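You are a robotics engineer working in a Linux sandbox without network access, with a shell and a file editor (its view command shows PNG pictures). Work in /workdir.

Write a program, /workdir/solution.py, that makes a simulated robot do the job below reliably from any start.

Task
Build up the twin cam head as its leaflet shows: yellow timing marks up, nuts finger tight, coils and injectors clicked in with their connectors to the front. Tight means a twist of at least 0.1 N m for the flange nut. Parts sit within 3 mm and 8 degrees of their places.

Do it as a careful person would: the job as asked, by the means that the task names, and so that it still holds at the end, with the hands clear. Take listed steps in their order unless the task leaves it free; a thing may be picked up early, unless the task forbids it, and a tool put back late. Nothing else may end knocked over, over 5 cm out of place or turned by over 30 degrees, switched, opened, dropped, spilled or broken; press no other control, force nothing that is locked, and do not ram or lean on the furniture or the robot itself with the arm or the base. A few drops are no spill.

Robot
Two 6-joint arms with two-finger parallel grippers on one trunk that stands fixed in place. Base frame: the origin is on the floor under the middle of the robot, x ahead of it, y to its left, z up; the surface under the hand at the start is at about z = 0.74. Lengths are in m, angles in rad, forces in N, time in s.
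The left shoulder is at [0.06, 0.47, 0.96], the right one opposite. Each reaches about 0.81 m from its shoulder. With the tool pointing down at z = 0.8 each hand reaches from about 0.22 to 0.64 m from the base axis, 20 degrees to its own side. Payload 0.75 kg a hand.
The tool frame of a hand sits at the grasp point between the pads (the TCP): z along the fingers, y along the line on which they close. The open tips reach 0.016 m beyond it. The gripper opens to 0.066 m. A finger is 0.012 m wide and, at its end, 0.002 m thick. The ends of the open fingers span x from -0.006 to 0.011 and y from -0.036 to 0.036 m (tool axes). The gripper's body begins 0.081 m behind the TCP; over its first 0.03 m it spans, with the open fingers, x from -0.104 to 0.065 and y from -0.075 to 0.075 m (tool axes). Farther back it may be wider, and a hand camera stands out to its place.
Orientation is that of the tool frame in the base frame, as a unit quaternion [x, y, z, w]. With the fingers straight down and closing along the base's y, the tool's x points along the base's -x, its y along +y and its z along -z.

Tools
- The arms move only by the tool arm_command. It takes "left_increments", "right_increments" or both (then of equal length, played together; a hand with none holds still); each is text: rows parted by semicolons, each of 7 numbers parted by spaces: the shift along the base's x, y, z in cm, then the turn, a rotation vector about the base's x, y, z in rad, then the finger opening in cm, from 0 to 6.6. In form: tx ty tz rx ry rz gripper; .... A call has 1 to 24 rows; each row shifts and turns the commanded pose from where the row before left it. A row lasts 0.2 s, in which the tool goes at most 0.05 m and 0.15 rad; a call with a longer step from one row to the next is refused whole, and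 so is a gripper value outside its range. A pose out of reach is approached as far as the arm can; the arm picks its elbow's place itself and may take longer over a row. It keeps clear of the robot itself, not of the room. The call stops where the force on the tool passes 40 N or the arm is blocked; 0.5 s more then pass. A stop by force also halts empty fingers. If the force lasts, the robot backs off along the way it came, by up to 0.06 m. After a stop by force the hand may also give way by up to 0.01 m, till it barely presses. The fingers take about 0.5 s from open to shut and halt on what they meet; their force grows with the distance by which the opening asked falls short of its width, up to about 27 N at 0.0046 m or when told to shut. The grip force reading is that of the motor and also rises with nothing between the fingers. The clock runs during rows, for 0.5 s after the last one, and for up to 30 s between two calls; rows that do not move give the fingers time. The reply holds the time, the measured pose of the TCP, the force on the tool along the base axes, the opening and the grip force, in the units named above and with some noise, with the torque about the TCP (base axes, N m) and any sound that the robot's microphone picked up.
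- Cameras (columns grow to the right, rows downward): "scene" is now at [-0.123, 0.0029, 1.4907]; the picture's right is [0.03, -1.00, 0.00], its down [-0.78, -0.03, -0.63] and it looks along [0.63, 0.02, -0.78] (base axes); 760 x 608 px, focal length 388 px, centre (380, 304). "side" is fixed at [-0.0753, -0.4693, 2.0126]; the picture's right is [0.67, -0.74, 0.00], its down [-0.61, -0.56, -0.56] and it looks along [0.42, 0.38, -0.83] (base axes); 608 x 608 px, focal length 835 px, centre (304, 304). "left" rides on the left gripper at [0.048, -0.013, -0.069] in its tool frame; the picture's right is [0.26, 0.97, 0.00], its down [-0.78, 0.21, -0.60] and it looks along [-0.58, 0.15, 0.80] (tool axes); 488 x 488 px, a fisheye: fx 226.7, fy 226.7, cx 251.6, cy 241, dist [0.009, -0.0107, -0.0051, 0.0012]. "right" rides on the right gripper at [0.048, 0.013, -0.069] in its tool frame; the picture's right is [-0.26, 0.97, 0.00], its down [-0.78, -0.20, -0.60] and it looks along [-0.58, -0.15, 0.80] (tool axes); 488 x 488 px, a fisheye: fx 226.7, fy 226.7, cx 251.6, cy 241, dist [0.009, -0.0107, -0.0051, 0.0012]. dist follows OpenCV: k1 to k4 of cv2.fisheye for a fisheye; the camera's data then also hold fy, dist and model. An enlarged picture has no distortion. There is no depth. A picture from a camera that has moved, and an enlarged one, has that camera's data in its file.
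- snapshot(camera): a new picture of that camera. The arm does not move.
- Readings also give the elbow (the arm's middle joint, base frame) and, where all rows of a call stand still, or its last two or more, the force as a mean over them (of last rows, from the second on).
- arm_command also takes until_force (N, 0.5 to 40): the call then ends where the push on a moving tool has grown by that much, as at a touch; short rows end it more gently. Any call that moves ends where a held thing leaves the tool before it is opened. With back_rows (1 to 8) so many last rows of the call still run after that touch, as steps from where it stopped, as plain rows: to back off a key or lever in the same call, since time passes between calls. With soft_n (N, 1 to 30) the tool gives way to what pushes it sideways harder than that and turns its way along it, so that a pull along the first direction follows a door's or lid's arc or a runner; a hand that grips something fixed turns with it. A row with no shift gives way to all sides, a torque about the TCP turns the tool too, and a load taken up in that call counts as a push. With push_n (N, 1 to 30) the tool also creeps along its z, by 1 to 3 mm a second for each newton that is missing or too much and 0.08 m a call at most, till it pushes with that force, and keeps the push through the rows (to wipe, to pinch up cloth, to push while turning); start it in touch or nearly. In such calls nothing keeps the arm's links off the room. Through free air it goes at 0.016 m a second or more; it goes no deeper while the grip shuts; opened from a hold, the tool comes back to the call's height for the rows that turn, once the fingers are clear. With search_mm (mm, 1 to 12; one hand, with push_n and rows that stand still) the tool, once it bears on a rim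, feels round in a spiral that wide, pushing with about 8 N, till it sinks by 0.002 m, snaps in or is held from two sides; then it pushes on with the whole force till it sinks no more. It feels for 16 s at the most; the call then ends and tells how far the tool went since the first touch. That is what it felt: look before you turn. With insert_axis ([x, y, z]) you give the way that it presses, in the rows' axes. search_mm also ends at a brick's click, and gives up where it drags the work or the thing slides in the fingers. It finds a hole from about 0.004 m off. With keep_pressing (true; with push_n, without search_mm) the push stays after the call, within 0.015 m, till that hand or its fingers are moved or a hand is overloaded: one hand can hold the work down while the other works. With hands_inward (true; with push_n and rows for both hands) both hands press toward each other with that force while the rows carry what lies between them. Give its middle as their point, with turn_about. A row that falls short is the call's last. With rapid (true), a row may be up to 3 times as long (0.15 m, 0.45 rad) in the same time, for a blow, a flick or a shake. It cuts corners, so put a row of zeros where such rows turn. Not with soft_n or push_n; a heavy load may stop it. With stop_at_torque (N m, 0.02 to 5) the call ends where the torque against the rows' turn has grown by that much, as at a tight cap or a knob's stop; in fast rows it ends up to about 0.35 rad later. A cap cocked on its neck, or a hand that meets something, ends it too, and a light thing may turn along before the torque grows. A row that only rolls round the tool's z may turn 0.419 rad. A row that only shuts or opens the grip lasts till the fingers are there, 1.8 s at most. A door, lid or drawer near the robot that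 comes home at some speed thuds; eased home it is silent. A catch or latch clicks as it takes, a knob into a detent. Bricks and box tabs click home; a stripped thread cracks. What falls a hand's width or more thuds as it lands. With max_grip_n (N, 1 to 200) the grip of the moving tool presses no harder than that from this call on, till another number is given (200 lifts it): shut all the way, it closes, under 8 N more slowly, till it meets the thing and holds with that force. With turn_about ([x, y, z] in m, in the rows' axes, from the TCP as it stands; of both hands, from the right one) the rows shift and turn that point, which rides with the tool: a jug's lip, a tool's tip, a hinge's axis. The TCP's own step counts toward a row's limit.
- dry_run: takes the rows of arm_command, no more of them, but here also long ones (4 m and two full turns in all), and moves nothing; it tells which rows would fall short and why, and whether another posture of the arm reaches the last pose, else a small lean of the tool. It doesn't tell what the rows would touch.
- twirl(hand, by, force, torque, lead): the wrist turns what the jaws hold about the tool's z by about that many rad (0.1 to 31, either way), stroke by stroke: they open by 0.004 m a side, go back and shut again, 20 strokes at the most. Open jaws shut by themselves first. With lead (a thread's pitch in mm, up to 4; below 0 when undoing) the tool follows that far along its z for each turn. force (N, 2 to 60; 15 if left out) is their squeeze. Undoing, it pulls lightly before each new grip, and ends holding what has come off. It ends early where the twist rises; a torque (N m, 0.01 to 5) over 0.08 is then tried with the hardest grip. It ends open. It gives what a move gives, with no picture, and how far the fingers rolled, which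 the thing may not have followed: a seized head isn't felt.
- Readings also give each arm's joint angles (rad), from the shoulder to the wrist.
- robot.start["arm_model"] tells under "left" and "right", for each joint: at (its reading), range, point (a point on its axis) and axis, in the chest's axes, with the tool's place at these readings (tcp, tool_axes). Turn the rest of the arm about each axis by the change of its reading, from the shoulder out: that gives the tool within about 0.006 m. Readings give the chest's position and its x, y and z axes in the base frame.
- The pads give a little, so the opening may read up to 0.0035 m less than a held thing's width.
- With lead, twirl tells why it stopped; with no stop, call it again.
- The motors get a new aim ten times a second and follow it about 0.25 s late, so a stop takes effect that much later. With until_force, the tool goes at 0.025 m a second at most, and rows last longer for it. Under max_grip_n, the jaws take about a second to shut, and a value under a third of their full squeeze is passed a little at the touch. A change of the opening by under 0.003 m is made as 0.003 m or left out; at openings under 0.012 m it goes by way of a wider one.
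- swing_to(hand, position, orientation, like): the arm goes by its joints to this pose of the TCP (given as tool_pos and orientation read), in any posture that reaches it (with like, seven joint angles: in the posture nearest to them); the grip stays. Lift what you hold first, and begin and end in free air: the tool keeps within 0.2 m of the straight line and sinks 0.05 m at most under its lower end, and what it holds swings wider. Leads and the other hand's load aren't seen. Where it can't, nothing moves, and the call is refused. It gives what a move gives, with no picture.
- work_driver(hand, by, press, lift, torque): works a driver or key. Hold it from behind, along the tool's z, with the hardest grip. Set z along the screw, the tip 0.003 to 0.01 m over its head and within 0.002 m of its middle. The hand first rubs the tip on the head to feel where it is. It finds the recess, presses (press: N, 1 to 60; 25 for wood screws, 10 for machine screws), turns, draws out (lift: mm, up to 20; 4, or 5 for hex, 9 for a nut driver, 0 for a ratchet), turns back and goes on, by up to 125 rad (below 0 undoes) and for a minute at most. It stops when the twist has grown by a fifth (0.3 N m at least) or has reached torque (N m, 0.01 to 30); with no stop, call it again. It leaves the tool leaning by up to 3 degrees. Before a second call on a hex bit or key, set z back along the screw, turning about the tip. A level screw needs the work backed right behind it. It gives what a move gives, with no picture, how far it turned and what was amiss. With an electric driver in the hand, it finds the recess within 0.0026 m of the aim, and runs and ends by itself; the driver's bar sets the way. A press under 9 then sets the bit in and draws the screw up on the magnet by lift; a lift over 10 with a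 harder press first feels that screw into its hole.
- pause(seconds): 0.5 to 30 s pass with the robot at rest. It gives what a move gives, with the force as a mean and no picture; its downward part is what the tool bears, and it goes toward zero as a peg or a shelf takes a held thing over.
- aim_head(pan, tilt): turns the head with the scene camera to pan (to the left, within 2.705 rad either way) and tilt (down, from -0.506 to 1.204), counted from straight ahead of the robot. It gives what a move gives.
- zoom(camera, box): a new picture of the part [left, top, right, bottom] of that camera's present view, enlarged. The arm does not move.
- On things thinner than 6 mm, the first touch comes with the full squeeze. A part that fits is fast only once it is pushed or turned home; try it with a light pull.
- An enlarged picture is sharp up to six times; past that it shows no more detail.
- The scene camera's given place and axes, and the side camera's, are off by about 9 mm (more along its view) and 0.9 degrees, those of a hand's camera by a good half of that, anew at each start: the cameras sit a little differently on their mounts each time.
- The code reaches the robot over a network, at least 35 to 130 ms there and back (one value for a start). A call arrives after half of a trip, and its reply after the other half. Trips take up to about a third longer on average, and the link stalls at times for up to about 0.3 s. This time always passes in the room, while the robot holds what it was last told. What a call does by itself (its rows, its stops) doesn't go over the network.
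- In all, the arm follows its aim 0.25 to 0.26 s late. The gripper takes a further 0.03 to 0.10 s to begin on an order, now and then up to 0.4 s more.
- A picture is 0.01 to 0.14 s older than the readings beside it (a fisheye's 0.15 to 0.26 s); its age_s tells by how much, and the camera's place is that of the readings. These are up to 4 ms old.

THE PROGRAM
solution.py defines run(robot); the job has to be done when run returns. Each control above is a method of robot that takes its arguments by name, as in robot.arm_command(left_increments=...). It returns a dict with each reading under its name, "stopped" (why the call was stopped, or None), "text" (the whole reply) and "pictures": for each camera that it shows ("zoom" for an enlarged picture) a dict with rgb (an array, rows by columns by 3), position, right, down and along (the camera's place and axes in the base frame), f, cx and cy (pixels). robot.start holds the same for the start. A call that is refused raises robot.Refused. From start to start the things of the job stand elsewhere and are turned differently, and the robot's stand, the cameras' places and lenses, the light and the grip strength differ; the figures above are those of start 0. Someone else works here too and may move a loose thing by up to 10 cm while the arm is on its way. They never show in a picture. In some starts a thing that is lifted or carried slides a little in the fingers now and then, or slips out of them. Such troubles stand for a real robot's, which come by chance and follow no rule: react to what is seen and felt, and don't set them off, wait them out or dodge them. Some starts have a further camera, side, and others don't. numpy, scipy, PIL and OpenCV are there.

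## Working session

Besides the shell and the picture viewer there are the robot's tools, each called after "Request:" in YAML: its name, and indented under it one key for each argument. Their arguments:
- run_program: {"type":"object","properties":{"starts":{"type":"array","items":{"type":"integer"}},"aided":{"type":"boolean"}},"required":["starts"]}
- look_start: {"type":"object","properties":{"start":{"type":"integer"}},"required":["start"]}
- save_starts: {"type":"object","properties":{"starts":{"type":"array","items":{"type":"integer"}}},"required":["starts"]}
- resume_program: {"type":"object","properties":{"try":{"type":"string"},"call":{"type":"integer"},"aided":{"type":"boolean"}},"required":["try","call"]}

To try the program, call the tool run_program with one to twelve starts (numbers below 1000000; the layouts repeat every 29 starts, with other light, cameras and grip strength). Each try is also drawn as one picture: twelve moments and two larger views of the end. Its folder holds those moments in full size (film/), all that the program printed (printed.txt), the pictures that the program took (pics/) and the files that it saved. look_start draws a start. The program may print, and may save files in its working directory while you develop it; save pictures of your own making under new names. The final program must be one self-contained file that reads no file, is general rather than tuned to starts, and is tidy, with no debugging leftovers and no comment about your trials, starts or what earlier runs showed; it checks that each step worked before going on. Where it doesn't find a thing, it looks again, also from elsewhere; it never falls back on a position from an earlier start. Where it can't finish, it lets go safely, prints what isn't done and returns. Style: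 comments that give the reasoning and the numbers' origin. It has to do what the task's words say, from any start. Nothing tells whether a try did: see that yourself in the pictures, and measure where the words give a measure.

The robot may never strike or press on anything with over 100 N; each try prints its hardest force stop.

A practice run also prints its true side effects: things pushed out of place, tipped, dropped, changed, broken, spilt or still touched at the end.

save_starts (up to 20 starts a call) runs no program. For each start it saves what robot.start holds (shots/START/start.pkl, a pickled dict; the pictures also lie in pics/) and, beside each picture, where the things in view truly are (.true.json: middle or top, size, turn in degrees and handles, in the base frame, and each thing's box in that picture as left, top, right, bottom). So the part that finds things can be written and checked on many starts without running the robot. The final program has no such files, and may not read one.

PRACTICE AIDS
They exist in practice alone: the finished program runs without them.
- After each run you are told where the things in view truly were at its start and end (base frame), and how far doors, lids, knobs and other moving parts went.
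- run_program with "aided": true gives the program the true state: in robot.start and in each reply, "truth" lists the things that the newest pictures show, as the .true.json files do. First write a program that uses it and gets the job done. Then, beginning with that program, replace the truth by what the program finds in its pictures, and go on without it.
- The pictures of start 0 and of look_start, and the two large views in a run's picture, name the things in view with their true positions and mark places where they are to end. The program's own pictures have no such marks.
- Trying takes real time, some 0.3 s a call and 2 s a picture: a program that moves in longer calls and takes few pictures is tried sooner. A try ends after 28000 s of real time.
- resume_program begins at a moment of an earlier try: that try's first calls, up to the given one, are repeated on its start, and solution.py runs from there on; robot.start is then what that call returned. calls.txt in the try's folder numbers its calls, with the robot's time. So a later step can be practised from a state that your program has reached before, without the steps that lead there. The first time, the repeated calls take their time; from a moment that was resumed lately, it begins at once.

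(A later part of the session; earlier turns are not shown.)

```bash
cd /workdir && cat src/j_job.py
```

```text
# ---------------------------------------------------------------- the job

class Job(Cell):
    """The leaflet's steps.  The head is within the left arm's reach only, so the right one fetches."""

    @property
    def area(self):
        """The kit lies round the head.  Farther off stands other work, with nuts of its own."""
        return self.head.T[:3, 3], 660

    def survey(self):
        """Find the kit with the scene camera; if something is missing, look again from another angle."""
        self.park(self.left, self.right)
        for pan, tilt in ((0, 0.85), (0.15, 0.75), (-0.15, 0.95)):
            self.scene = Scene(self.robot, pan, tilt)
            try:
                return self.find_kit(self.scene.tiles())
            except Trouble as trouble:
                log(trouble)
                missing = trouble
        raise missing

    def find_kit(self, tiles):
        views, self.things = [view for view, _ in tiles], []
        self.head, tray, stand, cradle = fixtures = [
            Body(name, np.eye(4), shape()) for name, shape in
            (("head", head_shape), ("tray", tray_shape), ("stand", stand_shape), ("cradle", cradle_shape))]
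        self.tappets = [Tappet(shift(x, y, 2.8), tray) for x in (28, -28) for y in (-78, -26, 26, 78)]
        self.injectors = [Injector(shift(0, y, 66.4), stand) for y in (82, 36)]
        self.coils = [Coil(shift(0, y, 109.2), stand) for y in (-18, -78)]
        self.camshafts = [Camshaft(shift(x, 0, 33.4), cradle) for x in (-32, 32)]
        stock = self.tappets + self.injectors + self.coils + self.camshafts
        for k, fixture in enumerate(fixtures):
            bodies = [fixture] + [part for part in stock if part.parent is fixture]
            plans = [Plan(view, middle, 360, 2) for view, middle in tiles]
            if not any(locate(plans, bodies, rests, self.things, 3, up=3 if k else 8) > 0.62
                       for rests in np.array_split(standing(3), 15)):
                raise Trouble(f"the {fixture.name} is nowhere to be seen")
            self.things += bodies
            q = self.scene.level(views, fixtures[:k + 1], self.things)
            log('level', fixture.name, '%.2f' % q, six(to_six(fixture.T)))
        for part in stock:
            part.attach(None)
        Fit(views, stock, {part: part.lying for part in stock}, self.things, (3, 2, 1.5, 1))
        self.marks = list(self.things)
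        self.bridges, self.nuts = [Bridge(), Bridge()], [Nut() for _ in STUDS]
        for parts, step, yaws in ((self.bridges, 3, standing(3, 180)), (self.nuts, 1.2, standing(15, 60))):
            plans = [Plan(view, middle, 330, step) for view, middle in tiles]
            for part in parts:
                if locate(plans, [part], yaws, self.things, near=self.area) < part.plain:
                    raise Trouble(f"a {part.name} is nowhere to be seen")
                log('found', part.name, six(to_six(shift(595, 125, 740) @ inv(self.head.T) @ part.T)))
                self.things.append(part)
        for shaft in self.camshafts:
            red, _, blue = views[1].colours(views[1].project(shaft.centre[None] * 0 + shaft.T[:3, 3] + 8 * Z))[0]
            shaft.side = 1 if red > blue else -1       # blue goes to the inlet's side, red to the exhaust's
            log('band', red, blue)
        for parts in (self.camshafts, self.bridges, self.nuts):     # the near ones lie in the way of the far ones
            parts.sort(key=lambda part: part.centre[0])

    def calibrate(self):
        """Teach each arm where its hand truly is, from its camera's views of the kit."""
        head = self.head.T[:3, 3]
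        sights = {self.left: ((-145, 205, 190, -20, 15), (-65, 95, 190, -30, 35), (5, 25, 190, -45, 45)),
                  self.right: ((-175, -375, 190, 20, 20), (-75, -225, 190, 45, 35), (-55, -375, 160, 15, 25))}
        for arm, poses in sights.items():
            if find_camera_mount(arm).quality() < 0.7:
                raise Trouble(f"the {arm.side} camera does not show the fingers")
            arm.opening, good = 36, 0
            for *offset, azimuth, tilt in poses * 2:
                arm.go(pose(head + offset, aim(azimuth * DEG, tilt * DEG)))
                before = arm.hand.T
                fit = sight(arm, self.marks, arm.snapshot())
                log('sight', fit and round(fit.quality(), 2), six(difference(arm.hand.T, before)))
                if fit:
                    arm.seen(fit.covariance[arm.hand])
                    good += 1
                if good == 3:
                    break
            else:
                raise Trouble(f"the {arm.side} camera does not show the kit")
            self.park(arm)

    # -- the steps

    def fit_tappet(self, tappet, bore):
        """It is let go when 10 mm deep, and slides down the rest of its 13 mm."""
        arm, seat = self.left, self.head.T @ shift(*bore, DECK - 13)
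        if not tappet.placed:
            self.take(tappet, [shift(z=2) @ seat], tappet.fit)
            seat = shift(z=-2) @ self.best_turn(arm, tappet, shift(z=2) @ seat, inv(tappet.T))[0]
            self.put_in(arm, shift(z=13) @ seat, np.zeros(3), 9.5, tappet.gripped)
            tappet.placed = True
            self.let_go(arm, 35)
            arm.go(within_reach(arm, shift(z=20) @ arm.hand.T), pace=10)
        self.check_seated(arm, tappet, seat, (0.3, 0.3, 3, 0.02, 0.02, 0.001))

    def fit_camshaft(self, shaft, side):
        arm, seat = self.left, self.head.T @ shift(45 * side, 0, SADDLE)
        if not shaft.placed:
            self.take(shaft, [seat], shaft.fit)
            self.lay_in(shaft, seat)
            shaft.placed = True
            self.let_go(arm, 33)
        self.check_seated(arm, shaft, seat, (1, 1, 2, 0.01, 0.05, 0.01))

    def lay_in(self, shaft, seat):
        """Its flat tail meets its slot 14.5 mm above the saddles, with 2 mm of play, and 7 mm above them
        its thrust collars have as much between the bearing walls.  It is lined up before each."""
        arm, ends = self.left, np.array([(0, -115, 0), (0, 95, 0)])

        def lower(heights, highest, within):
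            for height in heights:
                arm.go(shift(z=height) @ seat @ inv(shaft.T), pace=4, free=height > 16)
                log('   lower', height, six(difference(shaft.world, seat)), arm.force)
                misses = apply(shaft.world, ends) - apply(seat, ends)
                if misses[:, 2].max() < highest and np.abs(misses[:, :2]).max() < within:
                    break
            return misses[:, 2].max() < highest

        travel(arm, shift(z=42) @ seat @ inv(shaft.T), self.others())
        for _ in range(5):
            self.look(arm, shaft, shaft.gripped)
            lower((32, 25, 22, 19, 20, 19), 23, 1.2)
            if lower((10, 9, 8), 12.5, 1.0) and lower((1, -1), 3, 2):
                return
            arm.go(shift(z=30) @ seat @ inv(shaft.T), pace=4, free=False)
        raise Trouble("the camshaft does not go in")

    def fit_bridge(self, bridge, y):
        arm, seat, rise = self.left, self.head.T @ shift(0, y, SADDLE), STUD_TIP - SADDLE
        if not bridge.placed:
            self.take(bridge, [seat], bridge.fit)
            seat = self.best_turn(arm, bridge, seat, inv(bridge.T))[0]
            self.put_in(arm, shift(z=rise) @ seat, np.array([(-70, 0, 0), (70, 0, 0)]), rise - 2, bridge.gripped)
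            bridge.placed = True
            self.let_go(arm, 28)
        self.check_seated(arm, bridge, seat, (1, 1, 2, 0.01, 0.02, 0.01))

    def plan_strokes(self, nut, seat):
        """The fingers' tilt, and the longest swing round the stud that the arm then manages with ease.
        Closing fingers turn a nut on by the 15 degrees that bring its flats in line, so a swing of 45
        degrees takes it from flat to flat."""
        arm, plans = self.left, []
        near = [b for b in self.others(nut) if np.linalg.norm(b.T[:3, 3] - seat[:3, 3]) < 200]
        for swing, tilt in itertools.product((45, 105), range(20, 57, 2)):
            hands = [shift(z=z) @ seat @ turn(a * swing * DEG * Z) @ nut_grasp(tilt) for a, z in ((-0.5, 0), (0, 8), (0.5, 8))]
            least = min(ease(arm, T) for T in hands)
            if least > 0:
                room = min(clearance(apply(T, hand_points(arm, 28)), near, 3) for T in hands)
                plans.append((min(least, 0.7) + swing / 400 * (least > 0.45) - (room < 1.5) - tilt / 2000, tilt, swing * DEG))
        if not plans:
            raise Trouble("a stud is out of reach")
        log(' strokes', max(plans)[:2], max(plans)[2] / DEG)
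        return max(plans)[1:]

    def fit_nut(self, nut, stud):
        arm, foot = self.left, apply(self.head.T, (*stud, SADDLE + BRIDGE_HEIGHT))
        seat = pose(foot, rot(arm.kinematics.bearing(foot) * Z))
        tilt, swing = self.plan_strokes(nut, seat)
        if nut.placed:
            nut.placed = self.inspect(arm, nut, nut.T, (0.3, 0.3, 2.5, 0.003, 0.003, 0.25))
            if not nut.placed:
                raise Trouble("the nut is not on its stud")
            nut.T = pose(foot + np.clip(nut.T[2, 3] - foot[2], 0, 7.5) * Z, nut.T[:3, :3])
            start = shift(z=nut.T[2, 3] - foot[2]) @ seat @ turn(swing / 2 * Z) @ nut_grasp(tilt)
            arm.opening = 28
            travel(arm, within_reach(arm, backed(start, 20)), self.others())
            arm.go(backed(start, 8), pace=6)
            arm.sink(np.zeros(3), start[:3, 3], 1.3, back=unit(backed(start, 1)[:3, 3] - start[:3, 3]), tries=5)
        else:
            self.take(nut, [], [nut_grasp(min(tilt, 54))])
            self.start_nut(nut, seat)
        try:
            self.run_down(nut, seat, nut_grasp(tilt), swing)
        finally:
            self.let_go(arm, 28)

    def start_nut(self, nut, seat):
        """Its chamfer takes the stud's tip 2 mm deep, before the threads meet."""
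        arm, tip = self.left, STUD_TIP - SADDLE - BRIDGE_HEIGHT
        self.put_in(arm, shift(z=tip) @ seat, np.zeros(3), 1.0, nut.gripped, within=0.6)
        arm.slide(nut.T[:3, 3], (0, 0, -2), free=False)
        self.look(arm, nut, nut.gripped)
        miss = difference(nut.world, shift(z=tip - 2) @ seat)
        log('  ON?', six(miss))
        if miss[2] > 1.3 or np.linalg.norm(miss[:2]) > 2.5:
            arm.go(shift(z=14) @ arm.hand.T, pace=5, free=False)
            raise Trouble("the nut is not on its stud")
        nut.attach(None)
        arm.held, nut.placed, nut.T = None, True, shift(z=tip - 2) @ seat

    def run_down(self, nut, seat, grasp, swing):
        """Turn the nut, stroke by stroke, till it is down and stays put while the fingers are dragged
        round its corners.  That takes about 0.2 N m, and forces them apart by up to 2 mm."""
        arm, foot, middle = self.left, seat[:3, 3], yaw_of(seat)
        height, unseen, seen, stuck, last, bias = nut.T[2, 3] - foot[2], 0.0, None, 0, False, np.zeros(3)
        for count in range(90):
            # The last strokes end at two angles in turn: a nut that follows them can't look unmoved.
            last = last or height < 0.5
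            angle = wrap(azimuth_of(arm.hand.T) - middle) + swing / 2 - 14 * DEG * (last and count % 2)
            while angle > 5 * DEG and ease(arm, about(foot, -angle) @ arm.hand.T) < -0.2:
                angle -= 3 * DEG
            arm.orbit(arm.hand.T, foot, -angle, PITCH * angle / (2 * np.pi), free=False, opening=0, push=np.r_[-Z, 0, 0, 0])
            if not NUT_FLATS - 3.5 < arm.width < NUT_FLATS + 3:     # it measures 15 mm across its corners
                raise Trouble("the fingers missed the nut")
            forced, drop, yaw = arm.width > NUT_FLATS, PITCH * (angle + 15 * DEG) / (2 * np.pi), azimuth_of(arm.hand.T)
            height, unseen = max(height - drop, 0), unseen + drop
            nut.T = pose(foot + height * Z, rot(yaw * Z))
            log('  stroke %.0f w %.1f h %.1f' % (angle / DEG, arm.width, height), 't', arm.reply['t'], end=' ')
            if height < 1.0:
                swing = 45 * DEG
            goal = shift(z=height) @ seat @ turn(swing / 2 * Z) @ grasp
            back = wrap(middle - azimuth_of(arm.hand.T)) + swing / 2
            arm.orbit(about(foot, -back) @ shift(*bias) @ goal, foot, back, opening=28)
            bias = np.clip(bias - 0.4 * (arm.hand.T - goal)[:3, 3], -2, 2)
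            log('back', (arm.hand.T - goal)[:3, 3])
            if unseen > PITCH or forced or last:
                unseen = 0.0
                if self.look(arm, nut, (0.3, 0.3, 0.7, 0.003, 0.003, 0.25)) < 0.35:
                    raise Trouble("the nut is not on its stud")
                height = max(height + np.clip(nut.T[2, 3] - foot[2] - 0.3 - height, -0.7, 0.7), 0)     # it looks 0.3 mm too high
                last = (last or forced) and height < 1.2
                unmoved = last and seen is not None and abs(wrap(yaw_of(nut.T) - seen, 60 * DEG)) < 5 * DEG
                stuck, seen = (stuck + 1) * unmoved, yaw_of(nut.T)
                log('   height %.2f seen %.2f yaw %.0f' % (height, nut.T[2, 3] - foot[2], seen / DEG), stuck, nut_truth(self, arm, foot))
                goal = shift(z=height) @ seat @ turn(swing / 2 * Z) @ grasp
                if stuck == 2:
                    log('  TIGHT')
                    return
            for _ in range(3):
                if np.linalg.norm((goal - arm.hand.T)[:3, 3]) > 1.8:
                    arm.slide(np.zeros(3), (goal - arm.hand.T)[:3, 3], upright=1)
        raise Trouble("the nut does not get tight")

    def click_in(self, part, rim):
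        """Push an injector or a coil down its bore till it is heard to snap in: first while holding it, and
        since it slides through the pads at about 20 N, then on its top."""
        arm, mouth = self.left, self.head.T @ shift(*rim) @ shift(z=part.length)
        seat, doubts = shift(z=-part.depth) @ mouth, (0.5, 0.5, 3, 0.01, 0.01, 0.05)
        if not part.placed:
            self.take(part, [mouth, seat], part.fit)
            # Its dark tip shows well against the bench, but not against the bore.
            travel(arm, shift(-105, 155, 67 + part.length) @ self.head.T @ inv(part.T), self.others())
            self.look(arm, part, part.gripped)
            self.put_in(arm, mouth, -part.length * Z, min(part.depth - 4, 19), (0.3, 0.1, 0.3, 0.002, 0.002, 0.005), within=0.5)
            part.placed, arm.heard = True, ""
            for short in (14, 3, -1):
                if part.world[2, 3] > seat[2, 3] + short + 1:
                    arm.go(shift(z=short) @ seat @ inv(part.T), pace=6, free=False)
                    log('   deeper', six(difference(part.world, seat)), arm.force)
            arm.snap_in(apply(part.T, -40 * Z), (8, 13, 17, 20))
            self.let_go(arm, part.opening - 2)
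        self.check_seated(arm, part, seat, doubts, proud=6)
        if "snap" not in arm.heard:
            self.push_down(arm, part, (5, 10, 15, 19, 22, 25, 27, 29, 29))
            self.check_seated(arm, part, seat, doubts)
        if "snap" not in arm.heard:
            raise Trouble(f"the {part.name} did not click")
        arm.heard = ""

    # -- the whole

    def steps(self):
        return ([(self.fit_tappet, *pair) for pair in zip(self.tappets, BORES)]
                + [(self.fit_camshaft, shaft, shaft.side) for shaft in self.camshafts]
                + [(self.fit_bridge, *pair) for pair in zip(self.bridges, (-95, 95))]
                + [(self.fit_nut, *pair) for pair in zip(self.nuts, STUDS)]
                + [(self.click_in, part, (*port, BOSS_TOP)) for part, port in zip(self.injectors, PORTS)]
                + [(self.click_in, part, (*well, WELL_TOP)) for part, well in zip(self.coils, WELLS)])

    def do(self, step, part, place):
        for attempt in range(8):
            log('=====', step.__name__, place, 'attempt', attempt, 't', max(self.left.reply['t'], self.right.reply['t']), 'call', self.robot.n)
            try:
                self.free_hands(keep=None if part.fetch and attempt % 3 == 0 else part)
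                if not part.placed and part is not self.left.held and (attempt or part not in self.marks):
                    self.find(part)
                return step(part, place)
            except Trouble as trouble:
                log('TROUBLE', trouble, truth_of(self, part))
                print('trouble:', step.__name__, place, trouble, 'call', self.robot.n)
        raise Trouble(f"the {part.name} could not be fitted")

    def free_hands(self, keep=None):
        """Let go of what is in its seat and put down the rest; the left hand may keep one part."""
        for arm in (self.left, self.right):
            if arm.held and arm.held.placed:
                self.let_go(arm, arm.held.opening - 2)
            elif arm.held and not (arm.held is keep and arm is self.left):
                arm.go(within_reach(arm, shift(z=20) @ arm.hand.T), pace=6, free=False)
                self.set_down(arm, self.best_turn(arm, arm.held, self.free_spot(arm.held), inv(arm.held.T))[0])
```

```bash
cd /workdir && cat src/a_geom.py src/b_vision.py
```

```text
import itertools

import cv2
import numpy as np
from scipy.fft import fft2, ifft2
from scipy.linalg import block_diag
from scipy.spatial.transform import Rotation

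# Lengths are in mm and angles in rad throughout; the robot's metres and centimetres
# appear only where it is called.  A pose is a 4 x 4 matrix.
DEG = np.pi / 180
X, Y, Z = np.eye(3)


def unit(v):
    v = np.asarray(v, float)
    return v / np.maximum(np.linalg.norm(v, axis=-1, keepdims=True), 1e-12)


def rot(vector):
    return Rotation.from_rotvec(np.array(vector, float)).as_matrix()


def rotvec(matrix):
    return Rotation.from_matrix(matrix).as_rotvec()


def pose(position=(0, 0, 0), matrix=np.eye(3)):
    T = np.eye(4)
    T[:3, :3], T[:3, 3] = matrix, position
    return T


def shift(x=0.0, y=0.0, z=0.0):
    return pose((x, y, z))


def turn(vector):
    return pose(matrix=rot(vector))


def inv(T):
    return pose(-T[:3, :3].T @ T[:3, 3], T[:3, :3].T)


def apply(T, points):
    return np.asarray(points, float) @ T[:3, :3].T + T[:3, 3]


def from_six(v):
    return pose(v[:3], rot(v[3:]))


def to_six(T):
    return np.r_[T[:3, 3], rotvec(T[:3, :3])]


def yaw_of(T):
    return np.arctan2(T[1, 0], T[0, 0])


def wrap(angle, period=2 * np.pi):
    return (angle + period / 2) % period - period / 2


def lean_of(T):
    """Angle between a pose's z and the vertical."""
    return np.arccos(np.clip(T[2, 2], -1, 1))


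def squared(matrix):
    """The rotation nearest to a matrix of rounded numbers."""
    u, _, vt = np.linalg.svd(matrix)
    return u @ vt


def difference(A, B):
    """The shift and the turn, in the room's axes, that take pose B to pose A."""
    return np.r_[A[:3, 3] - B[:3, 3], rotvec(A[:3, :3] @ B[:3, :3].T)]


def moved(T, by):
    return pose(T[:3, 3] + by[:3], rot(by[3:]) @ T[:3, :3])


def about(point, angle):
    """The turn about the vertical through a point."""
    return shift(*point) @ turn(angle * Z) @ shift(*-np.array(point))


# ---------------------------------------------------------------- shapes and their fit to pictures

class Shape:
    """What a camera sees of a rigid thing: points on its sharp edges, points on the axes of
    its round faces (whose outline depends on the view) and convex solids that hide edges."""

    def __init__(self, spacing=3.0):
        self.spacing = spacing
        self.rows = []      # point, direction, length that it stands for, radius of a round face
        self.solids = []    # per solid: outward normals and offsets, middle, radius

    def line(self, a, b, radius=0.0):
        a, b = np.array(a, float), np.array(b, float)
        length = np.linalg.norm(b - a)
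        n = max(2, int(round(length / self.spacing)))
        for s in (np.arange(n) + 0.5) / n:
            for r in ((radius, -radius) if radius else (0.0,)):
                self.rows.append(np.r_[a + s * (b - a), unit(b - a), length / n, r])

    def outline(self, corners, closed=True):
        corners = list(corners)
        for a, b in zip(corners, corners[1:] + corners[:closed]):
            self.line(a, b)

    def circle(self, middle, radius, axis=Z, arc=(0, 2 * np.pi)):
        u, v = plane_axes(axis)
        span = arc[1] - arc[0]
        n = max(int(span * 2.5), int(round(span * radius / self.spacing)), 2)
        for a in arc[0] + span * (np.arange(n) + 0.5) / n:
            self.rows.append(np.r_[middle + radius * (np.cos(a) * u + np.sin(a) * v),
                                   np.cos(a) * v - np.sin(a) * u, span * radius / n, 0])

    def solid(self, ring_a, ring_b):
        """The convex body between two rings of corners, a little shrunk so that it doesn't
        hide its own visible edges."""
        a, b = np.array(ring_a, float), np.array(ring_b, float)
        corners = np.vstack([a, b])
        middle = corners.mean(0)
        normals = unit(np.vstack([np.cross(np.roll(a, -1, 0) - a, b - a),
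                                  np.cross(a[1] - a[0], a[2] - a[0]), np.cross(b[1] - b[0], b[2] - b[0])]))
        normals *= np.sign(np.sum(normals * (np.vstack([a, a[0], b[0]]) - middle), 1))[:, None]
        self.solids.append((normals, (corners @ normals.T).max(0) - 0.3, middle,
                            np.linalg.norm(corners - middle, axis=1).max()))

    def prism(self, ring, along, edges=True):
        ring = np.array(ring, float)
        self.solid(ring, ring + along)
        if edges:
            self.outline(ring)
            self.outline(ring + along)
            for p in ring:
                self.line(p, p + along)

    def box(self, xs, ys, zs, edges=True):
        self.prism(rectangle(xs, ys, zs[0]), Z * (zs[1] - zs[0]), edges)

    def slab(self, xs, ys, zs, corner):
        """A box whose upright edges are rounded: only the rim of its top is sharp."""
        for side in (0, 1):
            self.line((xs[side], ys[0] + corner, zs[1]), (xs[side], ys[1] - corner, zs[1]))
            self.line((xs[0] + corner, ys[side], zs[1]), (xs[1] - corner, ys[side], zs[1]))
        self.box(xs, ys, zs, edges=False)

    def rod(self, a, b, radius, rims=(True, True), sides=True):
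        a, b = np.array(a, float), np.array(b, float)
        axis = unit(b - a)
        self.prism(polygon(a, radius, 10, axis), b - a, edges=False)
        if sides:
            self.line(a, b, radius)
        for end, wanted in zip((a, b), rims):
            if wanted:
                self.circle(end, radius, axis)

    def done(self):
        self.rows = np.array(self.rows).reshape(-1, 8)
        return self


def plane_axes(axis):
    u = unit(np.cross(Y if abs(axis[1]) < 0.9 else Z, axis))
    return u, np.cross(axis, u)


def polygon(middle, radius, sides, axis=Z, start=0.0):
    u, v = plane_axes(axis)
    angles = start + 2 * np.pi * np.arange(sides)[:, None] / sides
    return middle + radius * (np.cos(angles) * u + np.sin(angles) * v)


def rectangle(xs, ys, z):
    return np.array([(xs[0], ys[0], z), (xs[1], ys[0], z), (xs[1], ys[1], z), (xs[0], ys[1], z)], float)


class Body:
    """A rigid thing, a hand or a camera, placed in its parent (or in the room)."""

    def __init__(self, name, T, shape=None, parent=None):
        self.name, self.T, self.shape, self.parent = name, T, shape, parent

    @property
    def world(self):
        return self.T if self.parent is None else self.parent.world @ self.T

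    def rides_on(self, other):
        return self is other or (self.parent is not None and self.parent.rides_on(other))

    def attach(self, parent):
        world = self.world
        self.parent, self.T = parent, world if parent is None else inv(parent.world) @ world


class View:
    """One picture, with the body of the camera that took it (x right, y down, z ahead)."""

    def __init__(self, picture, camera):
        self.camera = camera
        self.rgb = np.asarray(picture["rgb"])
        self.smooth = cv2.GaussianBlur(self.rgb.astype(np.float32), (0, 0), 0.7)
        self.f, self.centre = picture["f"], np.array([picture["cx"], picture["cy"]], float)
        self.dist = np.array(picture["dist"]) if picture.get("model") == "fisheye" else None
        self.size = np.array(self.rgb.shape[1::-1])

    def bent(self, angle):
        return angle * (1 + sum(k * angle ** (2 * i + 2) for i, k in enumerate(self.dist)))

    def project(self, points):
        p = apply(inv(self.camera.world), points)
        if self.dist is None:
            flat = p[..., :2] / np.maximum(p[..., 2:], 1e-3)
        else:
            off = np.maximum(np.linalg.norm(p[..., :2], axis=-1, keepdims=True), 1e-9)
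            flat = p[..., :2] / off * self.bent(np.minimum(np.arctan2(off, p[..., 2:]), 1.5))
        return self.centre + self.f * flat - 0.5    # the given centre counts from the picture's corner

    def rays(self, pixels):
        flat = (np.asarray(pixels, float) + 0.5 - self.centre) / self.f
        ahead = np.ones(flat.shape[:-1] + (1,))
        if self.dist is not None:
            angle = seen = np.linalg.norm(flat, axis=-1, keepdims=True)
            for _ in range(6):
                angle = angle + seen - self.bent(angle)
            flat, ahead = unit(flat) * np.sin(angle), np.cos(angle)
        return unit(np.concatenate([flat, ahead], -1)) @ self.camera.world[:3, :3].T

    def on_level(self, pixels, z):
        """Where these pixels' rays meet the level plane at that height."""
        eye, rays = self.camera.world[:3, 3], self.rays(pixels)
        return eye + rays * (z - eye[2]) / np.minimum(rays[..., 2:], -1e-3)

    def contains(self, pixels, margin=3):
        inside = np.all((pixels > margin) & (pixels < self.size - 1 - margin), -1)
        if self.dist is not None:       # the fisheye's picture is round
            inside &= np.linalg.norm(pixels - self.centre, axis=-1) < 0.49 * self.size[0] - margin
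        return inside

    def colours(self, pixels):
        return sample(self.smooth, pixels)


def edge_field(image, blur):
    """Each pixel's edge direction as (cos, sin) of twice its angle, so that clutter sums to zero."""
    gx, gy = (cv2.Sobel(image, cv2.CV_32F, *order) / 8 for order in ((1, 0), (0, 1)))
    field = np.dstack([np.mean(gx * gx - gy * gy, 2), np.mean(2 * gx * gy, 2)])
    return cv2.GaussianBlur(field / (np.mean(gx * gx + gy * gy, 2, keepdims=True) + 30), (0, 0), blur)


def sample(image, pixels):
    flat = np.asarray(pixels, np.float32).reshape(-1, 2)
    padded = np.resize(flat, (len(flat) // 512 + 1, 512, 2))      # remap wants short sides
    found = cv2.remap(image, padded, None, cv2.INTER_LINEAR, borderMode=cv2.BORDER_REPLICATE)
    return found.reshape(padded.shape[0] * 512, -1)[:len(flat)].reshape(np.shape(pixels)[:-1] + (-1,))


def hidden(points, eye, bodies):
    """Which of these points some solid hides from the eye."""
    result = np.zeros(len(points), bool)
    for body in bodies:
        back = inv(body.world)
        start, local = apply(back, eye), apply(back, points)
        way = local - start
        towards = unit(way)
        for normals, offsets, middle, radius in body.shape.solids:
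            miss = np.sum((middle - start) ** 2) - (towards @ (middle - start)) ** 2
            near = np.flatnonzero((miss < radius ** 2) & ~result)
            if len(near):
                rate = way[near] @ normals.T
                cross = (offsets - normals @ start) / np.where(np.abs(rate) < 1e-9, 1e-9, rate)
                enter = np.maximum(np.where(rate < 0, cross, 0).max(1), 0)
                leave = np.minimum(np.where(rate < 0, 1, cross).min(1), 1)
                result[near] = enter < leave
    return result


def edge_points(body, view, rows):
    """The edge points of these rows of a shape, and their directions, in the room."""
    T = body.world
    points, directions = apply(T, rows[:, :3]), rows[:, 3:6] @ T[:3, :3].T
    if rows[:, 7].any():        # a round face's outline lies where the line of sight grazes it
        to_eye = view.camera.world[:3, 3] - points
        to_eye -= directions * np.sum(to_eye * directions, 1, keepdims=True)
        radius = rows[:, 7:8]
        sine = np.clip(radius / np.maximum(np.linalg.norm(to_eye, axis=1, keepdims=True), 1e-6), -1, 1)
        points = points + radius * (sine * unit(to_eye) + np.sqrt(1 - sine ** 2) * np.cross(directions, unit(to_eye)))
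    return points, directions


class Edges:
    """The edges of one body that one view should show, and where the picture has them."""

    def __init__(self, view, body, obstacles):
        self.view, self.body = view, body
        points, _ = edge_points(body, view, body.shape.rows)
        self.index = np.flatnonzero(view.contains(view.project(points)))
        self.index = self.index[~hidden(points[self.index], view.camera.world[:3, 3], obstacles)]
        self.rows = body.shape.rows[self.index]

    def place(self):
        self.points, directions = edge_points(self.body, self.view, self.rows)
        self.pixels = self.view.project(self.points)
        step = (self.view.project(self.points + 0.1 * directions) - self.pixels) / 0.1
        self.along = unit(step)
        self.across = self.along[:, ::-1] * (1, -1)
        # Points less than 5 px apart tell the same, so they share one vote.
        self.share = np.minimum(np.linalg.norm(step, axis=1) * self.rows[:, 6] / 5, 1)

    def contrast(self, reach):
        """The change of colour across each edge, at whole pixels out to the reach."""
        steps = np.arange(-reach - 1, reach + 2)[None, :, None, None]
        sides = np.array([-1.5, 0, 1.5])[None, None, :, None]
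        spots = self.pixels[:, None, None] + steps * self.across[:, None, None] + sides * self.along[:, None, None]
        profile = self.view.colours(spots).mean(2)
        return np.linalg.norm(profile[:, 2:] - profile[:, :-2], axis=2) / np.sqrt(3)

    def match(self, doubt):
        """Pair each point with the picture's clearest edge within about `doubt` pixels."""
        self.place()
        reach = int(2 * doubt) + 2
        c = self.contrast(reach)
        left, mid, right = c[:, :-2], c[:, 1:-1], c[:, 2:]
        offsets = np.arange(1 - reach, reach) + 0.5 * (left - right) / np.minimum(left - 2 * mid + right, -1e-6)
        strength = np.where((mid >= left) & (mid > right), np.clip((mid - 4) / 20, 0, 1), 0)   # grain reaches 4
        merit = strength * np.exp(-0.5 * np.minimum((offsets / doubt) ** 2, 50))
        best = (np.arange(len(c)), merit.argmax(1))
        self.offset = np.where(strength[best] > 0, offsets[best], 0)
        self.strength = strength[best]
        self.target = self.pixels + self.offset[:, None] * self.across

    def votes(self, within=1.0):
        """How much of the expected edge length was found in place, and how much was expected."""
        return np.sum(self.share * (self.strength > 0.15) * (np.abs(self.offset) < within)), np.sum(self.share)


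def as_covariance(doubts):
    doubts = np.array(doubts, float)
    return doubts if doubts.ndim == 2 else np.diag(np.maximum(doubts, 1e-5) ** 2)


class Fit:
    """Moves the free bodies till the edges of the seen bodies lie on those in the pictures.

    `free` maps a body to its six doubts (shifts along and turns about its own axes) or to their
    covariance, which also tie it to where it was believed to be.  `doubts` is the narrowing
    search in pixels.  With `seen` None, `views` maps each view to the bodies that it shows."""

    def __init__(self, views, seen, free, obstacles=(), doubts=(6, 4, 2.5, 1.5, 1, 1), ties=None):
        self.free = {body: np.linalg.inv(as_covariance(d)) for body, d in free.items()}
        self.ties = {body: body.T.copy() for body in free} | (ties or {})
        shown = views if seen is None else dict.fromkeys(views, seen)
        for i, doubt in enumerate(doubts):
            if i in (0, len(doubts) // 2):
                self.edges = [Edges(view, body, dict.fromkeys([*bodies, *obstacles]))
                              for view, bodies in shown.items() for body in bodies]
                self.edges = [e for e in self.edges if len(e.rows)]
            for e in self.edges:
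                e.match(doubt)
            for _ in range(2 if free else 0):
                self.step(doubt)
        for e in self.edges:
            e.match(1.0)

    def step(self, doubt):
        bodies = list(self.free)
        normal = block_diag(*self.free.values())
        pull = normal @ np.concatenate([to_six(inv(b.T) @ self.ties[b]) for b in bodies])
        for e in self.edges:
            points, _ = edge_points(e.body, e.view, e.rows)
            pixels = e.view.project(points)
            slope = np.stack([np.sum((e.view.project(points + 0.05 * axis) - pixels) * e.across, 1) / 0.05
                              for axis in np.eye(3)], 1)
            miss = np.sum((e.target - pixels) * e.across, 1)
            # An edge's points err together, hence a whole pixel of noise for each.
            weight = e.share * e.strength / (1 + (miss / (0.6 * doubt)) ** 2) / max(1.0, 0.5 * doubt) ** 2
            J = np.zeros((len(points), 6 * len(bodies)))
            for k, b in enumerate(bodies):
                sign = int(e.body.rides_on(b)) - int(e.view.camera.rides_on(b))
                if sign:
                    T = b.world
                    J[:, 6 * k:6 * k + 3] = sign * slope @ T[:3, :3]
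                    J[:, 6 * k + 3:6 * k + 6] = sign * np.cross(points - T[:3, 3], slope) @ T[:3, :3]
            normal += J.T @ (J * weight[:, None])
            pull += J.T @ (weight * miss)
        covariance = np.linalg.inv(normal)
        change = covariance @ pull
        self.covariance = {b: covariance[6 * k:6 * k + 6, 6 * k:6 * k + 6] for k, b in enumerate(bodies)}
        for k, b in enumerate(bodies):
            b.T = b.T @ from_six(change[6 * k:6 * k + 6])

    def votes(self, bodies=None, view=None):
        chosen = [e.votes() for e in self.edges
                  if (bodies is None or e.body in bodies) and view in (None, e.view)]
        return np.sum(chosen, 0) if chosen else np.zeros(2)

    def quality(self, bodies=None, view=None):
        """The share of the expected edges that the pictures show in place."""
        found, expected = self.votes(bodies, view)
        return found / (expected + 3)


def sweep(view, bodies, motions, blur, obstacles=()):
    """How well the picture shows the bodies after each of these small motions in the room."""
    edges = [e for e in (Edges(view, b, list(dict.fromkeys([*bodies, *obstacles]))) for b in bodies) if len(e.rows)]
    if not edges:
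        return np.zeros(len(motions))
    for e in edges:
        e.place()
    points, across, share = (np.concatenate([getattr(e, name) for e in edges]) for name in ("points", "across", "share"))
    # 300 points spread evenly along the edges are plenty for a coarse score.
    chosen = np.searchsorted(np.cumsum(share), (np.arange(300) + 0.5) / 300 * share.sum())
    points, (nx, ny) = points[chosen], across[chosen].T
    wanted = np.stack([nx * nx - ny * ny, 2 * nx * ny], 1)
    field, scores = edge_field(view.smooth, blur), []
    for part in np.array_split(np.array(motions), len(motions) // 500 + 1):
        moved = points @ part[:, :3, :3].transpose(0, 2, 1) + part[:, None, :3, 3]
        scores.append(np.sum(sample(field, view.project(moved)) * wanted, 2).mean(1))
    return np.concatenate(scores)


def cast_about(view, bodies, mover, doubts, obstacles=(), blurs=(5, 3, 2), tries=2000):
    """Put a body or a camera's carrier in the best of many poses within its doubts.  Each round
    searches more narrowly round the winner of the last."""
    root = np.linalg.cholesky(as_covariance(doubts))
    random = np.random.default_rng(tries)
    for k, blur in enumerate(blurs):
        steps = random.normal(size=(tries >> k, 6)) @ root.T * 0.4 ** k
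        steps[0] = 0
        changes = np.tile(np.eye(4), (len(steps), 1, 1))
        changes[:, :3, :3], changes[:, :3, 3] = rot(steps[:, 3:]), steps[:, :3]
        motions = mover.world @ changes @ inv(mover.world)
        if view.camera.rides_on(mover):
            motions = np.linalg.inv(motions)
        mover.T = mover.T @ changes[np.argmax(sweep(view, bodies, motions, blur, obstacles))]


def grid(reach, step):
    line = np.arange(-(reach // step), reach // step + 0.5) * step
    return [(a, b) for a in line for b in line if np.hypot(a, b) <= reach + 1e-9]


def square_up(view, bodies, carrier, reach, obstacles=(), pixels=3.0):
    """Turn the camera's carrier about the lens, by up to that angle, till the bodies line up."""
    eye = view.camera.world
    motions = [eye @ turn((a, b, 0)) @ inv(eye) for a, b in grid(reach, pixels / view.f)]
    best = motions[np.argmax(sweep(view, bodies, motions, 0.7 * pixels, obstacles))]
    carrier.T = carrier.T @ inv(carrier.world) @ inv(best) @ carrier.world
```

```bash
cd /workdir && cat src/f_look.py src/g_plan.py src/g_survey.py src/h_parts.py
```

```text
def find_camera_mount(arm):
    """Find the hand's camera from how it sees its own fingers at three openings."""
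    shots = []
    for opening in (66, 40, 20):
        arm.grip(opening)
        picture = arm.robot.zoom(camera=arm.side, box=[130, 130, 370, 370])["pictures"]["zoom"]
        shots.append((View(picture, arm.camera), [Body("finger", f.T, f.shape, arm.hand) for f in arm.fingers]))
    # The given place of the camera lies some 5 mm too near the fingertips, and up to 10 mm off that.
    steps = [shift(*s) for s in itertools.product(np.arange(-12, 12.1, 1.5), np.arange(-12, 12.1, 1.5), range(-8, 19, 2))]
    motions = arm.hand.T @ np.array(steps) @ inv(arm.hand.T)
    best = steps[np.argmax(sum(sweep(view, fingers, motions, 4) for view, fingers in shots))]
    arm.camera.T = inv(best) @ arm.camera.T
    fit = Fit(dict(shots), None, {arm.camera: [3, 3, 3] + [0.5 * DEG] * 3}, doubts=(10, 8, 6, 4, 3, 2, 1.5, 1, 1))
    return fit


def sight(arm, marks, view):
    """Find the hand from its camera's view of things whose places are known."""
    believed, doubt = arm.hand.T, arm.calibration.doubt(arm.q)
    obstacles = arm.fingers + [arm.held] * bool(arm.held)
    if Fit([view], marks, {}, obstacles, (1,)).votes()[1] < 60:     # too little of them is in view
        return None
    spread = np.sqrt(np.trace(doubt[:3, :3]))
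    for widen in (1, 2, 4):
        arm.hand.T = believed
        if spread * widen > 1.8:
            cast_about(view, marks, arm.hand, doubt * widen ** 2, obstacles, tries=3000 + widen)
        fit = Fit([view], marks, {arm.hand: doubt * (3 * widen) ** 2}, obstacles, (5, 4, 3, 2, 1.5, 1, 1), {arm.hand: believed})
        if fit.quality() > 0.55:
            return fit
    arm.hand.T = believed
    return None


def likeliest(view, part, doubts, obstacles):
    """Fit a part to a hand's picture.  Where it shows poorly, other guesses get their chance: a wider
    search, other turns of a hexagon, other distances of a held part.  Returns the winning guess and its doubts."""
    guesses = [(part.T, doubts), (part.T, 3 * doubts)]
    if doubts[5] > 0.2:
        guesses[1:] = [(part.T @ turn(angle * DEG * Z), doubts) for angle in (-20, 20)]
    if part.parent and doubts[0] > 0.5:
        ray = unit(apply(part.T, part.middle) - view.camera.T[:3, 3])
        guesses += [(shift(*ray * far) @ part.T, doubts) for far in (-3, 3, -6, 6)]
    best = (-1.0,)
    for k, (T, spread) in enumerate(guesses):
        part.T = T
        cast_about(view, [part], part, spread, obstacles, blurs=(6, 4, 2), tries=1200)
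        quality = Fit([view], [part], {part: spread}, obstacles, (4, 3, 2, 1.5, 1), {part: T}).quality()
        log('   guess', k, '%.2f' % quality)
        best = max(best, (quality - 0.06 * (k > 0), part.T, T, spread), key=lambda b: b[0])
        if quality > 0.7:
            break
    part.T = best[1]
    return best[2:]


# ---------------------------------------------------------------- room for the hand

BENCH = 740.0
FARTHEST = 740.0    # the hands reach nothing on the bench beyond this x


def box_points(xs, ys, zs, step=15):
    lines = [np.linspace(a, b, int(abs(b - a) / step) + 2) for a, b in (xs, ys, zs)]
    points = np.array(list(itertools.product(*lines)))
    return points[np.any((points == points.min(0)) | (points == points.max(0)), 1)]


def hand_points(arm, opening):
    """Points on the hand's skin: the fingers, their rail, the fisheye and the bracket opposite."""
    points = []
    for side, back in itertools.product((-1, 1), (0, 4, 8, 13, 19, 26, 34, 43, 52, 65, 80)):
        front, rear = 5.2 + 0.193 * back, -5.2 - 0.339 * back
        for x, y in itertools.product(np.linspace(front, rear, 4), (0.094 * back, 0.8 + 0.488 * back)):
            points.append((x, side * (opening / 2 + y), -back))
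    lens = arm.camera.T[1, 3]
    return np.vstack([points, box_points((-45, 22), (-75, 75), (-130, -96)), box_points((-110, -45), (-30, 30), (-150, -96)),
                      box_points((30, 54), (lens - 14, lens + 14), (-96, -78)), box_points((22, 60), (lens - 20, lens + 20), (-125, -96))])


def skin(body):
    """Points on a body's edges and round faces, in its parent's frame."""
    rows = body.shape.rows
    round_rows = rows[rows[:, 7] > 0]
    rings = [polygon(r[:3], r[7], 6, r[3:6]) for r in round_rows]
    return apply(body.T, np.vstack([rows[rows[:, 7] == 0, :3], *rings]))


def clearance(points, bodies, most=30.0, bench=True):
    """The least distance from these points to the bodies and the bench."""
    least = min(most, points[:, 2].min() - BENCH) if bench else most
    for body in bodies:
        local = apply(inv(body.world), points)
        low, high = local.min(0), local.max(0)
        for normals, offsets, middle, radius in body.shape.solids:
            if np.linalg.norm(middle - np.clip(middle, low, high)) < radius + least:
                least = min(least, (local @ normals.T - offsets).max(1).min())
    return least


def posture(arm, hand):
    """The joints for this pose of the hand, with the elbow up and the wrist bent down."""
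    away = hand[:3, 3] - arm.kinematics.shoulder
    waist = np.arctan2(away[1], away[0]) * arm.kinematics.axes[0][2]
    roll = wrap(np.arctan2(away[1], away[0]) - np.arctan2(-hand[0, 1], hand[1, 1])) * arm.kinematics.axes[0][2]
    return arm.joints_for(hand, np.array([waist, 0.4, 1.4, 0, 0.9, roll]))


def ease(arm, hand):
    """How comfortably the arm reaches a pose: 1 well, 0 barely, less not at all.  A stretched elbow
    and a straight wrist both blow up the scatter of the commands, and the robot keeps the wrist
    (215 mm behind the fingertips) out of the 170 mm in front of its trunk."""
    q = posture(arm, hand)
    if q is None:
        return -1.0
    return min((q[2] - 0.35) / 0.45, (q[4] - 0.15) / 0.35, (2.3 - abs(q[3])) / 0.5, (2.85 - abs(q[5])) / 0.4,
               (arm.kinematics.high[1] - 0.05 - q[1]) / 0.1, (apply(hand, -215 * Z)[0] - 175) / 30, 1.0)


def within_reach(arm, hand):
    """This pose, tipped about the fingertips as little as makes it easy to reach."""
    away = hand[:3, 3] - arm.kinematics.shoulder
    axis = unit(np.cross(away, Z))
    poses = [moved(hand, np.r_[0, 0, 0, axis * angle * DEG]) for angle in (0, 3, -3, 6, -6, 10, -10, 15, -15, 21, -21, 28, -28)]
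    return next((T for T in poses if ease(arm, T) > 0.2), hand)


def travel(arm, goal, obstacles, **options):
    """Up, across and down to the goal, no higher than clears the obstacles."""
    points = hand_points(arm, max(arm.width, arm.opening))
    if arm.held:
        points = np.vstack([points, skin(arm.held)])
    obstacles = [b for b in obstacles if b is not arm.held]
    start = arm.hand.T
    for height in np.arange(min(start[2, 3], goal[2, 3]), 1100, 15):
        a, b = (within_reach(arm, shift(z=height - T[2, 3]) @ T) if T[2, 3] < height else T for T in (start, goal))
        way = difference(b, a)
        n = int(np.linalg.norm(way[:3]) / 15 + np.linalg.norm(way[3:]) / 0.1) + 2
        if all(clearance(apply(moved(a, way * s), points), obstacles) > 12 for s in np.linspace(0, 1, n)):
            break
    stops = [T for T in (a, b) if T is not start and T is not goal]
    return arm.go(*stops, goal, **options)


# ---------------------------------------------------------------- finding things on the bench

class Plan:
    """A view redrawn from straight above, on level planes at any height, as a field of edge directions."""

    def __init__(self, view, middle, reach, step):
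        self.view, self.middle, self.step = view, np.array([*middle[:2], 0.0]), step
        self.size = cv2.getOptimalDFTSize(int(2 * reach / step))
        line = (np.arange(self.size) - self.size // 2) * step
        self.points = self.middle + np.dstack([*np.meshgrid(line, line), np.zeros((self.size, self.size))])
        pixel = np.linalg.norm(self.middle + BENCH * Z - view.camera.world[:3, 3]) / view.f
        self.image = cv2.GaussianBlur(view.smooth, (0, 0), max(0.3, 0.35 * step / pixel))
        self.spectra = {}

    def spectrum(self, level):
        if level not in self.spectra:
            pixels = self.view.project(self.points + level * Z)
            field = edge_field(sample(self.image, pixels), 0.9) * self.view.contains(pixels)[..., None]
            self.spectra[level] = fft2(field[..., 0] + 1j * field[..., 1])
        return self.spectra[level]

    def scores(self, bodies):
        """How well the bodies, which stand at the plan's middle, show at each of its points.  An edge
        is drawn into the nearest of a few levels, so that perspective holds all over the plan."""
        eye, layer = self.view.camera.world[:3, 3], 6 * self.step
        edges = [Edges(self.view, body, bodies) for body in bodies]
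        points, directions = (np.vstack(part) for part in zip(*[edge_points(e.body, self.view, e.rows) for e in edges]))
        levels = BENCH + layer * np.round((points[:, 2:] - BENCH) / layer)
        flat, ahead = (eye + (p - eye) * (levels - eye[2]) / (p[:, 2:] - eye[2]) for p in (points, points + directions))
        across = (ahead - flat) @ (-1j, 1, 0)
        weights = np.concatenate([e.rows[:, 6] for e in edges]) * across ** 2 / np.maximum(np.abs(across), 1e-6)
        cells = np.round((flat - self.middle)[:, 1::-1] / self.step).astype(int) % self.size
        total = 0
        for level in np.unique(levels):
            stencil, chosen = np.zeros((self.size, self.size), np.complex64), levels[:, 0] == level
            np.add.at(stencil, tuple(cells[chosen].T), weights[chosen])
            total = total + self.spectrum(level) * np.conj(fft2(stencil))
        return ifft2(total).real / np.abs(weights).sum()

    def candidates(self, bodies, rests, count):
        """The likeliest poses of the first body, which the others ride on, with their scores.
        `rests` are the ways that it may stand, as poses on the bench under the origin."""
        scores = []
        for rest in rests:
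            bodies[0].T = shift(*self.middle) @ rest
            scores.append(self.scores(bodies))
        best, which = np.max(scores, 0), np.argmax(scores, 0)
        peaks = np.argwhere(best == cv2.dilate(best, np.ones((7, 7), np.uint8)))
        peaks = sorted(map(tuple, peaks), key=lambda cell: -best[cell])[:count]
        return [(best[cell], shift(*self.points[cell]) @ rests[which[cell]]) for cell in peaks]


def standing(step, period=360, rest=np.eye(4)):
    """On the bench, turned in steps of so many degrees; those that face the robot come first."""
    return [shift(z=BENCH) @ turn(angle * DEG * Z) @ rest for angle in sorted(np.arange(-period / 2, period / 2, step), key=abs)]


def level_doubts(T, across, round, up=0.01):
    """The doubts, in its own axes, of a thing at T that can only slide and turn on the bench."""
    axes = block_diag(T[:3, :3], T[:3, :3])
    return axes.T @ as_covariance([across, across, up, 0.002 * up, 0.002 * up, round]) @ axes


def locate(plans, bodies, rests, others, count=5, up=0.01, near=None):
    """Put the first body, which the others ride on, where the plans' views show them best, and tell how
    well.  Places inside or behind the other things, or out of the hands' reach, are passed over, and so
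    are those farther from a point than `near` (the point and the distance) allows."""
    first, views = bodies[0], [plan.view for plan in plans]
    tried, best = [], (0.0, first.T)
    for score, first.T in sorted((c for plan in plans for c in plan.candidates(bodies, rests, 40)), key=lambda c: -c[0]):
        middle = skin(first).mean(0)
        if near and np.linalg.norm((middle - near[0])[:2]) > near[1]:
            continue
        if (middle[0] < FARTHEST and all(np.linalg.norm(middle - p) > 6 for p in tried)
                and not hidden(middle[None], views[0].camera.world[:3, 3], others)[0]):
            tried.append(middle)
            quality = Fit(views, bodies, {first: level_doubts(first.T, 3, 0.1, up)}, others, (4, 2.5, 1.5, 1, 1)).quality()
            log('   candidate', first.name, '%.2f %.2f' % (score, quality), first.T[:3, 3].round(), round(yaw_of(first.T) / DEG))
            best = max(best, (quality, first.T), key=lambda b: b[0])
            if len(tried) == count:
                break
    quality, first.T = best
    return quality


class Scene:
    """The head's camera.  Its given place is some mm and a degree off, till the kit has put that right."""

    DOUBTS = [9, 9, 12] + [0.9 * DEG] * 3

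    def __init__(self, robot, pan, tilt):
        self.robot = robot
        robot.aim_head(pan=pan, tilt=tilt)
        picture = robot.snapshot(camera="scene")["pictures"]["scene"]
        self.given = camera_pose(picture)
        self.camera = Body("scene camera", self.given)
        self.wide = View(picture, self.camera)

    def view(self, middle, reach):
        """An enlarged picture that reaches so far to either side of that point."""
        middle = np.array(middle, float)
        ends = self.wide.project(middle + np.outer((-reach, reach), Y))
        return zoom(self.robot, "scene", self.wide, self.wide.project(middle), np.clip(np.ptp(ends[:, 0]), 110, 600))

    def tiles(self):
        """Three pictures of all the bench that the hands reach, with the points that they are centred on."""
        return [(self.view((520, y, BENCH + 30), 300), (520, y)) for y in (380, 0, -380)]

    def level(self, views, fixtures, bodies):
        """Correct the camera, and the fixtures with it, so that these stand flat on the bench."""
        for fixture in fixtures:
            flat = pose((*fixture.T[:2, 3], BENCH), rot(yaw_of(fixture.T) * Z))
            if len(fixtures) == 1:
                self.camera.T = flat @ inv(fixture.T) @ self.camera.T
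            fixture.T = flat
        free = {self.camera: self.DOUBTS} | dict.fromkeys(fixtures, [30, 30, 0, 0, 0, 0.1])
        return Fit(views, bodies, free, doubts=(7, 5, 3, 2, 1.5, 1, 1), ties={self.camera: self.given}).quality()


# ---------------------------------------------------------------- the loose parts

def hold(point, tilt, azimuth=0.0):
    """The hand's pose with the lowest spot of its pads at that point."""
    return pose(point, aim(azimuth * DEG, tilt * DEG)) @ shift(x=-4 * np.clip(tilt / 25, -1, 1))


def spins(count):
    return [turn(2 * np.pi * k / count * Z) for k in range(count)]


class Part(Body):
    """A loose thing, with the grasps (poses of the hand in its frame) to fetch it and to fit it."""

    turns = spins(1)        # those that leave it looking the same
    weight = 0.0            # in N, where the joints feel it
    rest = np.eye(4)        # how it stands on the bench
    stage_yaw = 0.0         # how it is put down for the left hand
    lying = (2, 2, 0.3, 0.003, 0.003, 0.05)        # doubts about its pose before it is picked up
    gripped = (1, 0.5, 1, 0.02, 0.04, 0.03)        # and in the fingers
    plain = 0.6             # the least share of its edges that shows when it is there
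    fetch = []
    height = 0.0            # of the middle of its top over its origin
    placed = False          # whether it has been let go at its seat

    def __init__(self, T=np.eye(4), parent=None):
        super().__init__(self.name, T, self.shape, parent)
        points = self.shape.rows[:, :3]
        self.middle = (points.min(0) + points.max(0)) / 2
        self.reach = np.linalg.norm(points - self.middle, axis=1).max()

    @property
    def centre(self):
        return apply(self.world, self.middle)

    @property
    def top(self):
        return apply(self.world, self.height * Z)


class Tappet(Part):
    name, shape, turns, width, opening = "tappet", tappet_shape(), spins(24), 27.9, 38
    height = TAPPET_HEIGHT
    lying, gripped, plain = (1.5, 1.5, 0.3, 0.005, 0.005, 0.001), (1, 1, 1, 0.04, 0.04, 0.001), 0.55
    fetch = [hold((0, 0, 12), tilt) for tilt in (0, 10, 20, 30)]
    fit = [hold((0, 0, 15), tilt) for tilt in range(10, 46, 5)]


def shaft_grasp(tilt, lean, way):
    """Across the coloured band, the fingers tipped round the shaft and leaning that way along it."""
    along = unit((np.tan(tilt * DEG), way * np.tan(lean * DEG), -1))
    closing = way * unit(np.cross(Y, along))
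    return pose((0, 2, 0), np.c_[np.cross(closing, along), closing, along]) @ shift(z=7)


class Camshaft(Part):
    name, shape, width, opening, weight = "camshaft", camshaft_shape(), 21.0, 34, 6.0
    height = 10.5
    rest = shift(z=20.3) @ turn(4 * DEG * X)        # on its sprocket and its last cam
    lying, gripped, plain = (2, 2, 1, 0.01, 0.08, 0.02), (1, 1, 1, 0.04, 0.04, 0.02), 0.55
    fetch = [shaft_grasp(tilt, lean, 1) for tilt in (46, 41, 36) for lean in (0, 5, 10)]
    fit = [shaft_grasp(tilt, lean, -1) for tilt in (40, 36, 32, 28) for lean in (0, 5, 10)]


class Bridge(Part):
    name, shape, turns, width, opening, weight = "bridge", bridge_shape(), spins(2), 18.0, 32, 1.0
    height, stage_yaw = BRIDGE_HEIGHT, -30 * DEG
    lying, gripped, plain = (2.5, 2.5, 0.5, 0.003, 0.003, 0.03), (1, 0.5, 1, 0.02, 0.04, 0.015), 0.7
    fetch = [hold((x, 0, 6), tilt) for x in (0, 20, -20) for tilt in (0, 10, 20, 30)]
    fit = [hold((x, 0, 8), tilt) for x in (0, -10, -20) for tilt in range(10, 47, 6)]


def nut_grasp(tilt):
    return hold((tilt / 28, 0, 4.5), tilt)


class Nut(Part):
    name, shape, turns, width, opening = "nut", nut_shape(), spins(6), NUT_FLATS, 26
    height, stage_yaw = NUT_HEIGHT, -30 * DEG
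    lying, gripped = (2, 2, 0.3, 0.003, 0.003, 0.1), (1, 0.5, 1, 0.02, 0.03, 0.03)
    fetch = [hold((0, 0, 5.5), tilt) for tilt in (0, 10, 20, 30)]


class Injector(Part):
    name, shape, width, opening = "injector", injector_shape(), 17.4, 28
    lying, gripped = (1.5, 1.5, 1, 0.02, 0.02, 0.05), (1, 0.5, 1, 0.03, 0.03, 0.03)
    length, depth = INJECTOR_LENGTH, 16.0       # how deep its tip goes in
    # With steeper fingers the camera would miss its tip.
    fit = [hold((0, 0, -25), tilt, azimuth) for azimuth in (0, -12, 12) for tilt in range(25, 46, 5)]


class Coil(Part):
    name, shape, width, opening = "coil", coil_shape(), 29.5, 43
    lying, gripped = Injector.lying, Injector.gripped
    length, depth = COIL_LENGTH, 59.5
    fit = [hold((0, 0, -14), tilt) for tilt in range(25, 51, 5)]
```

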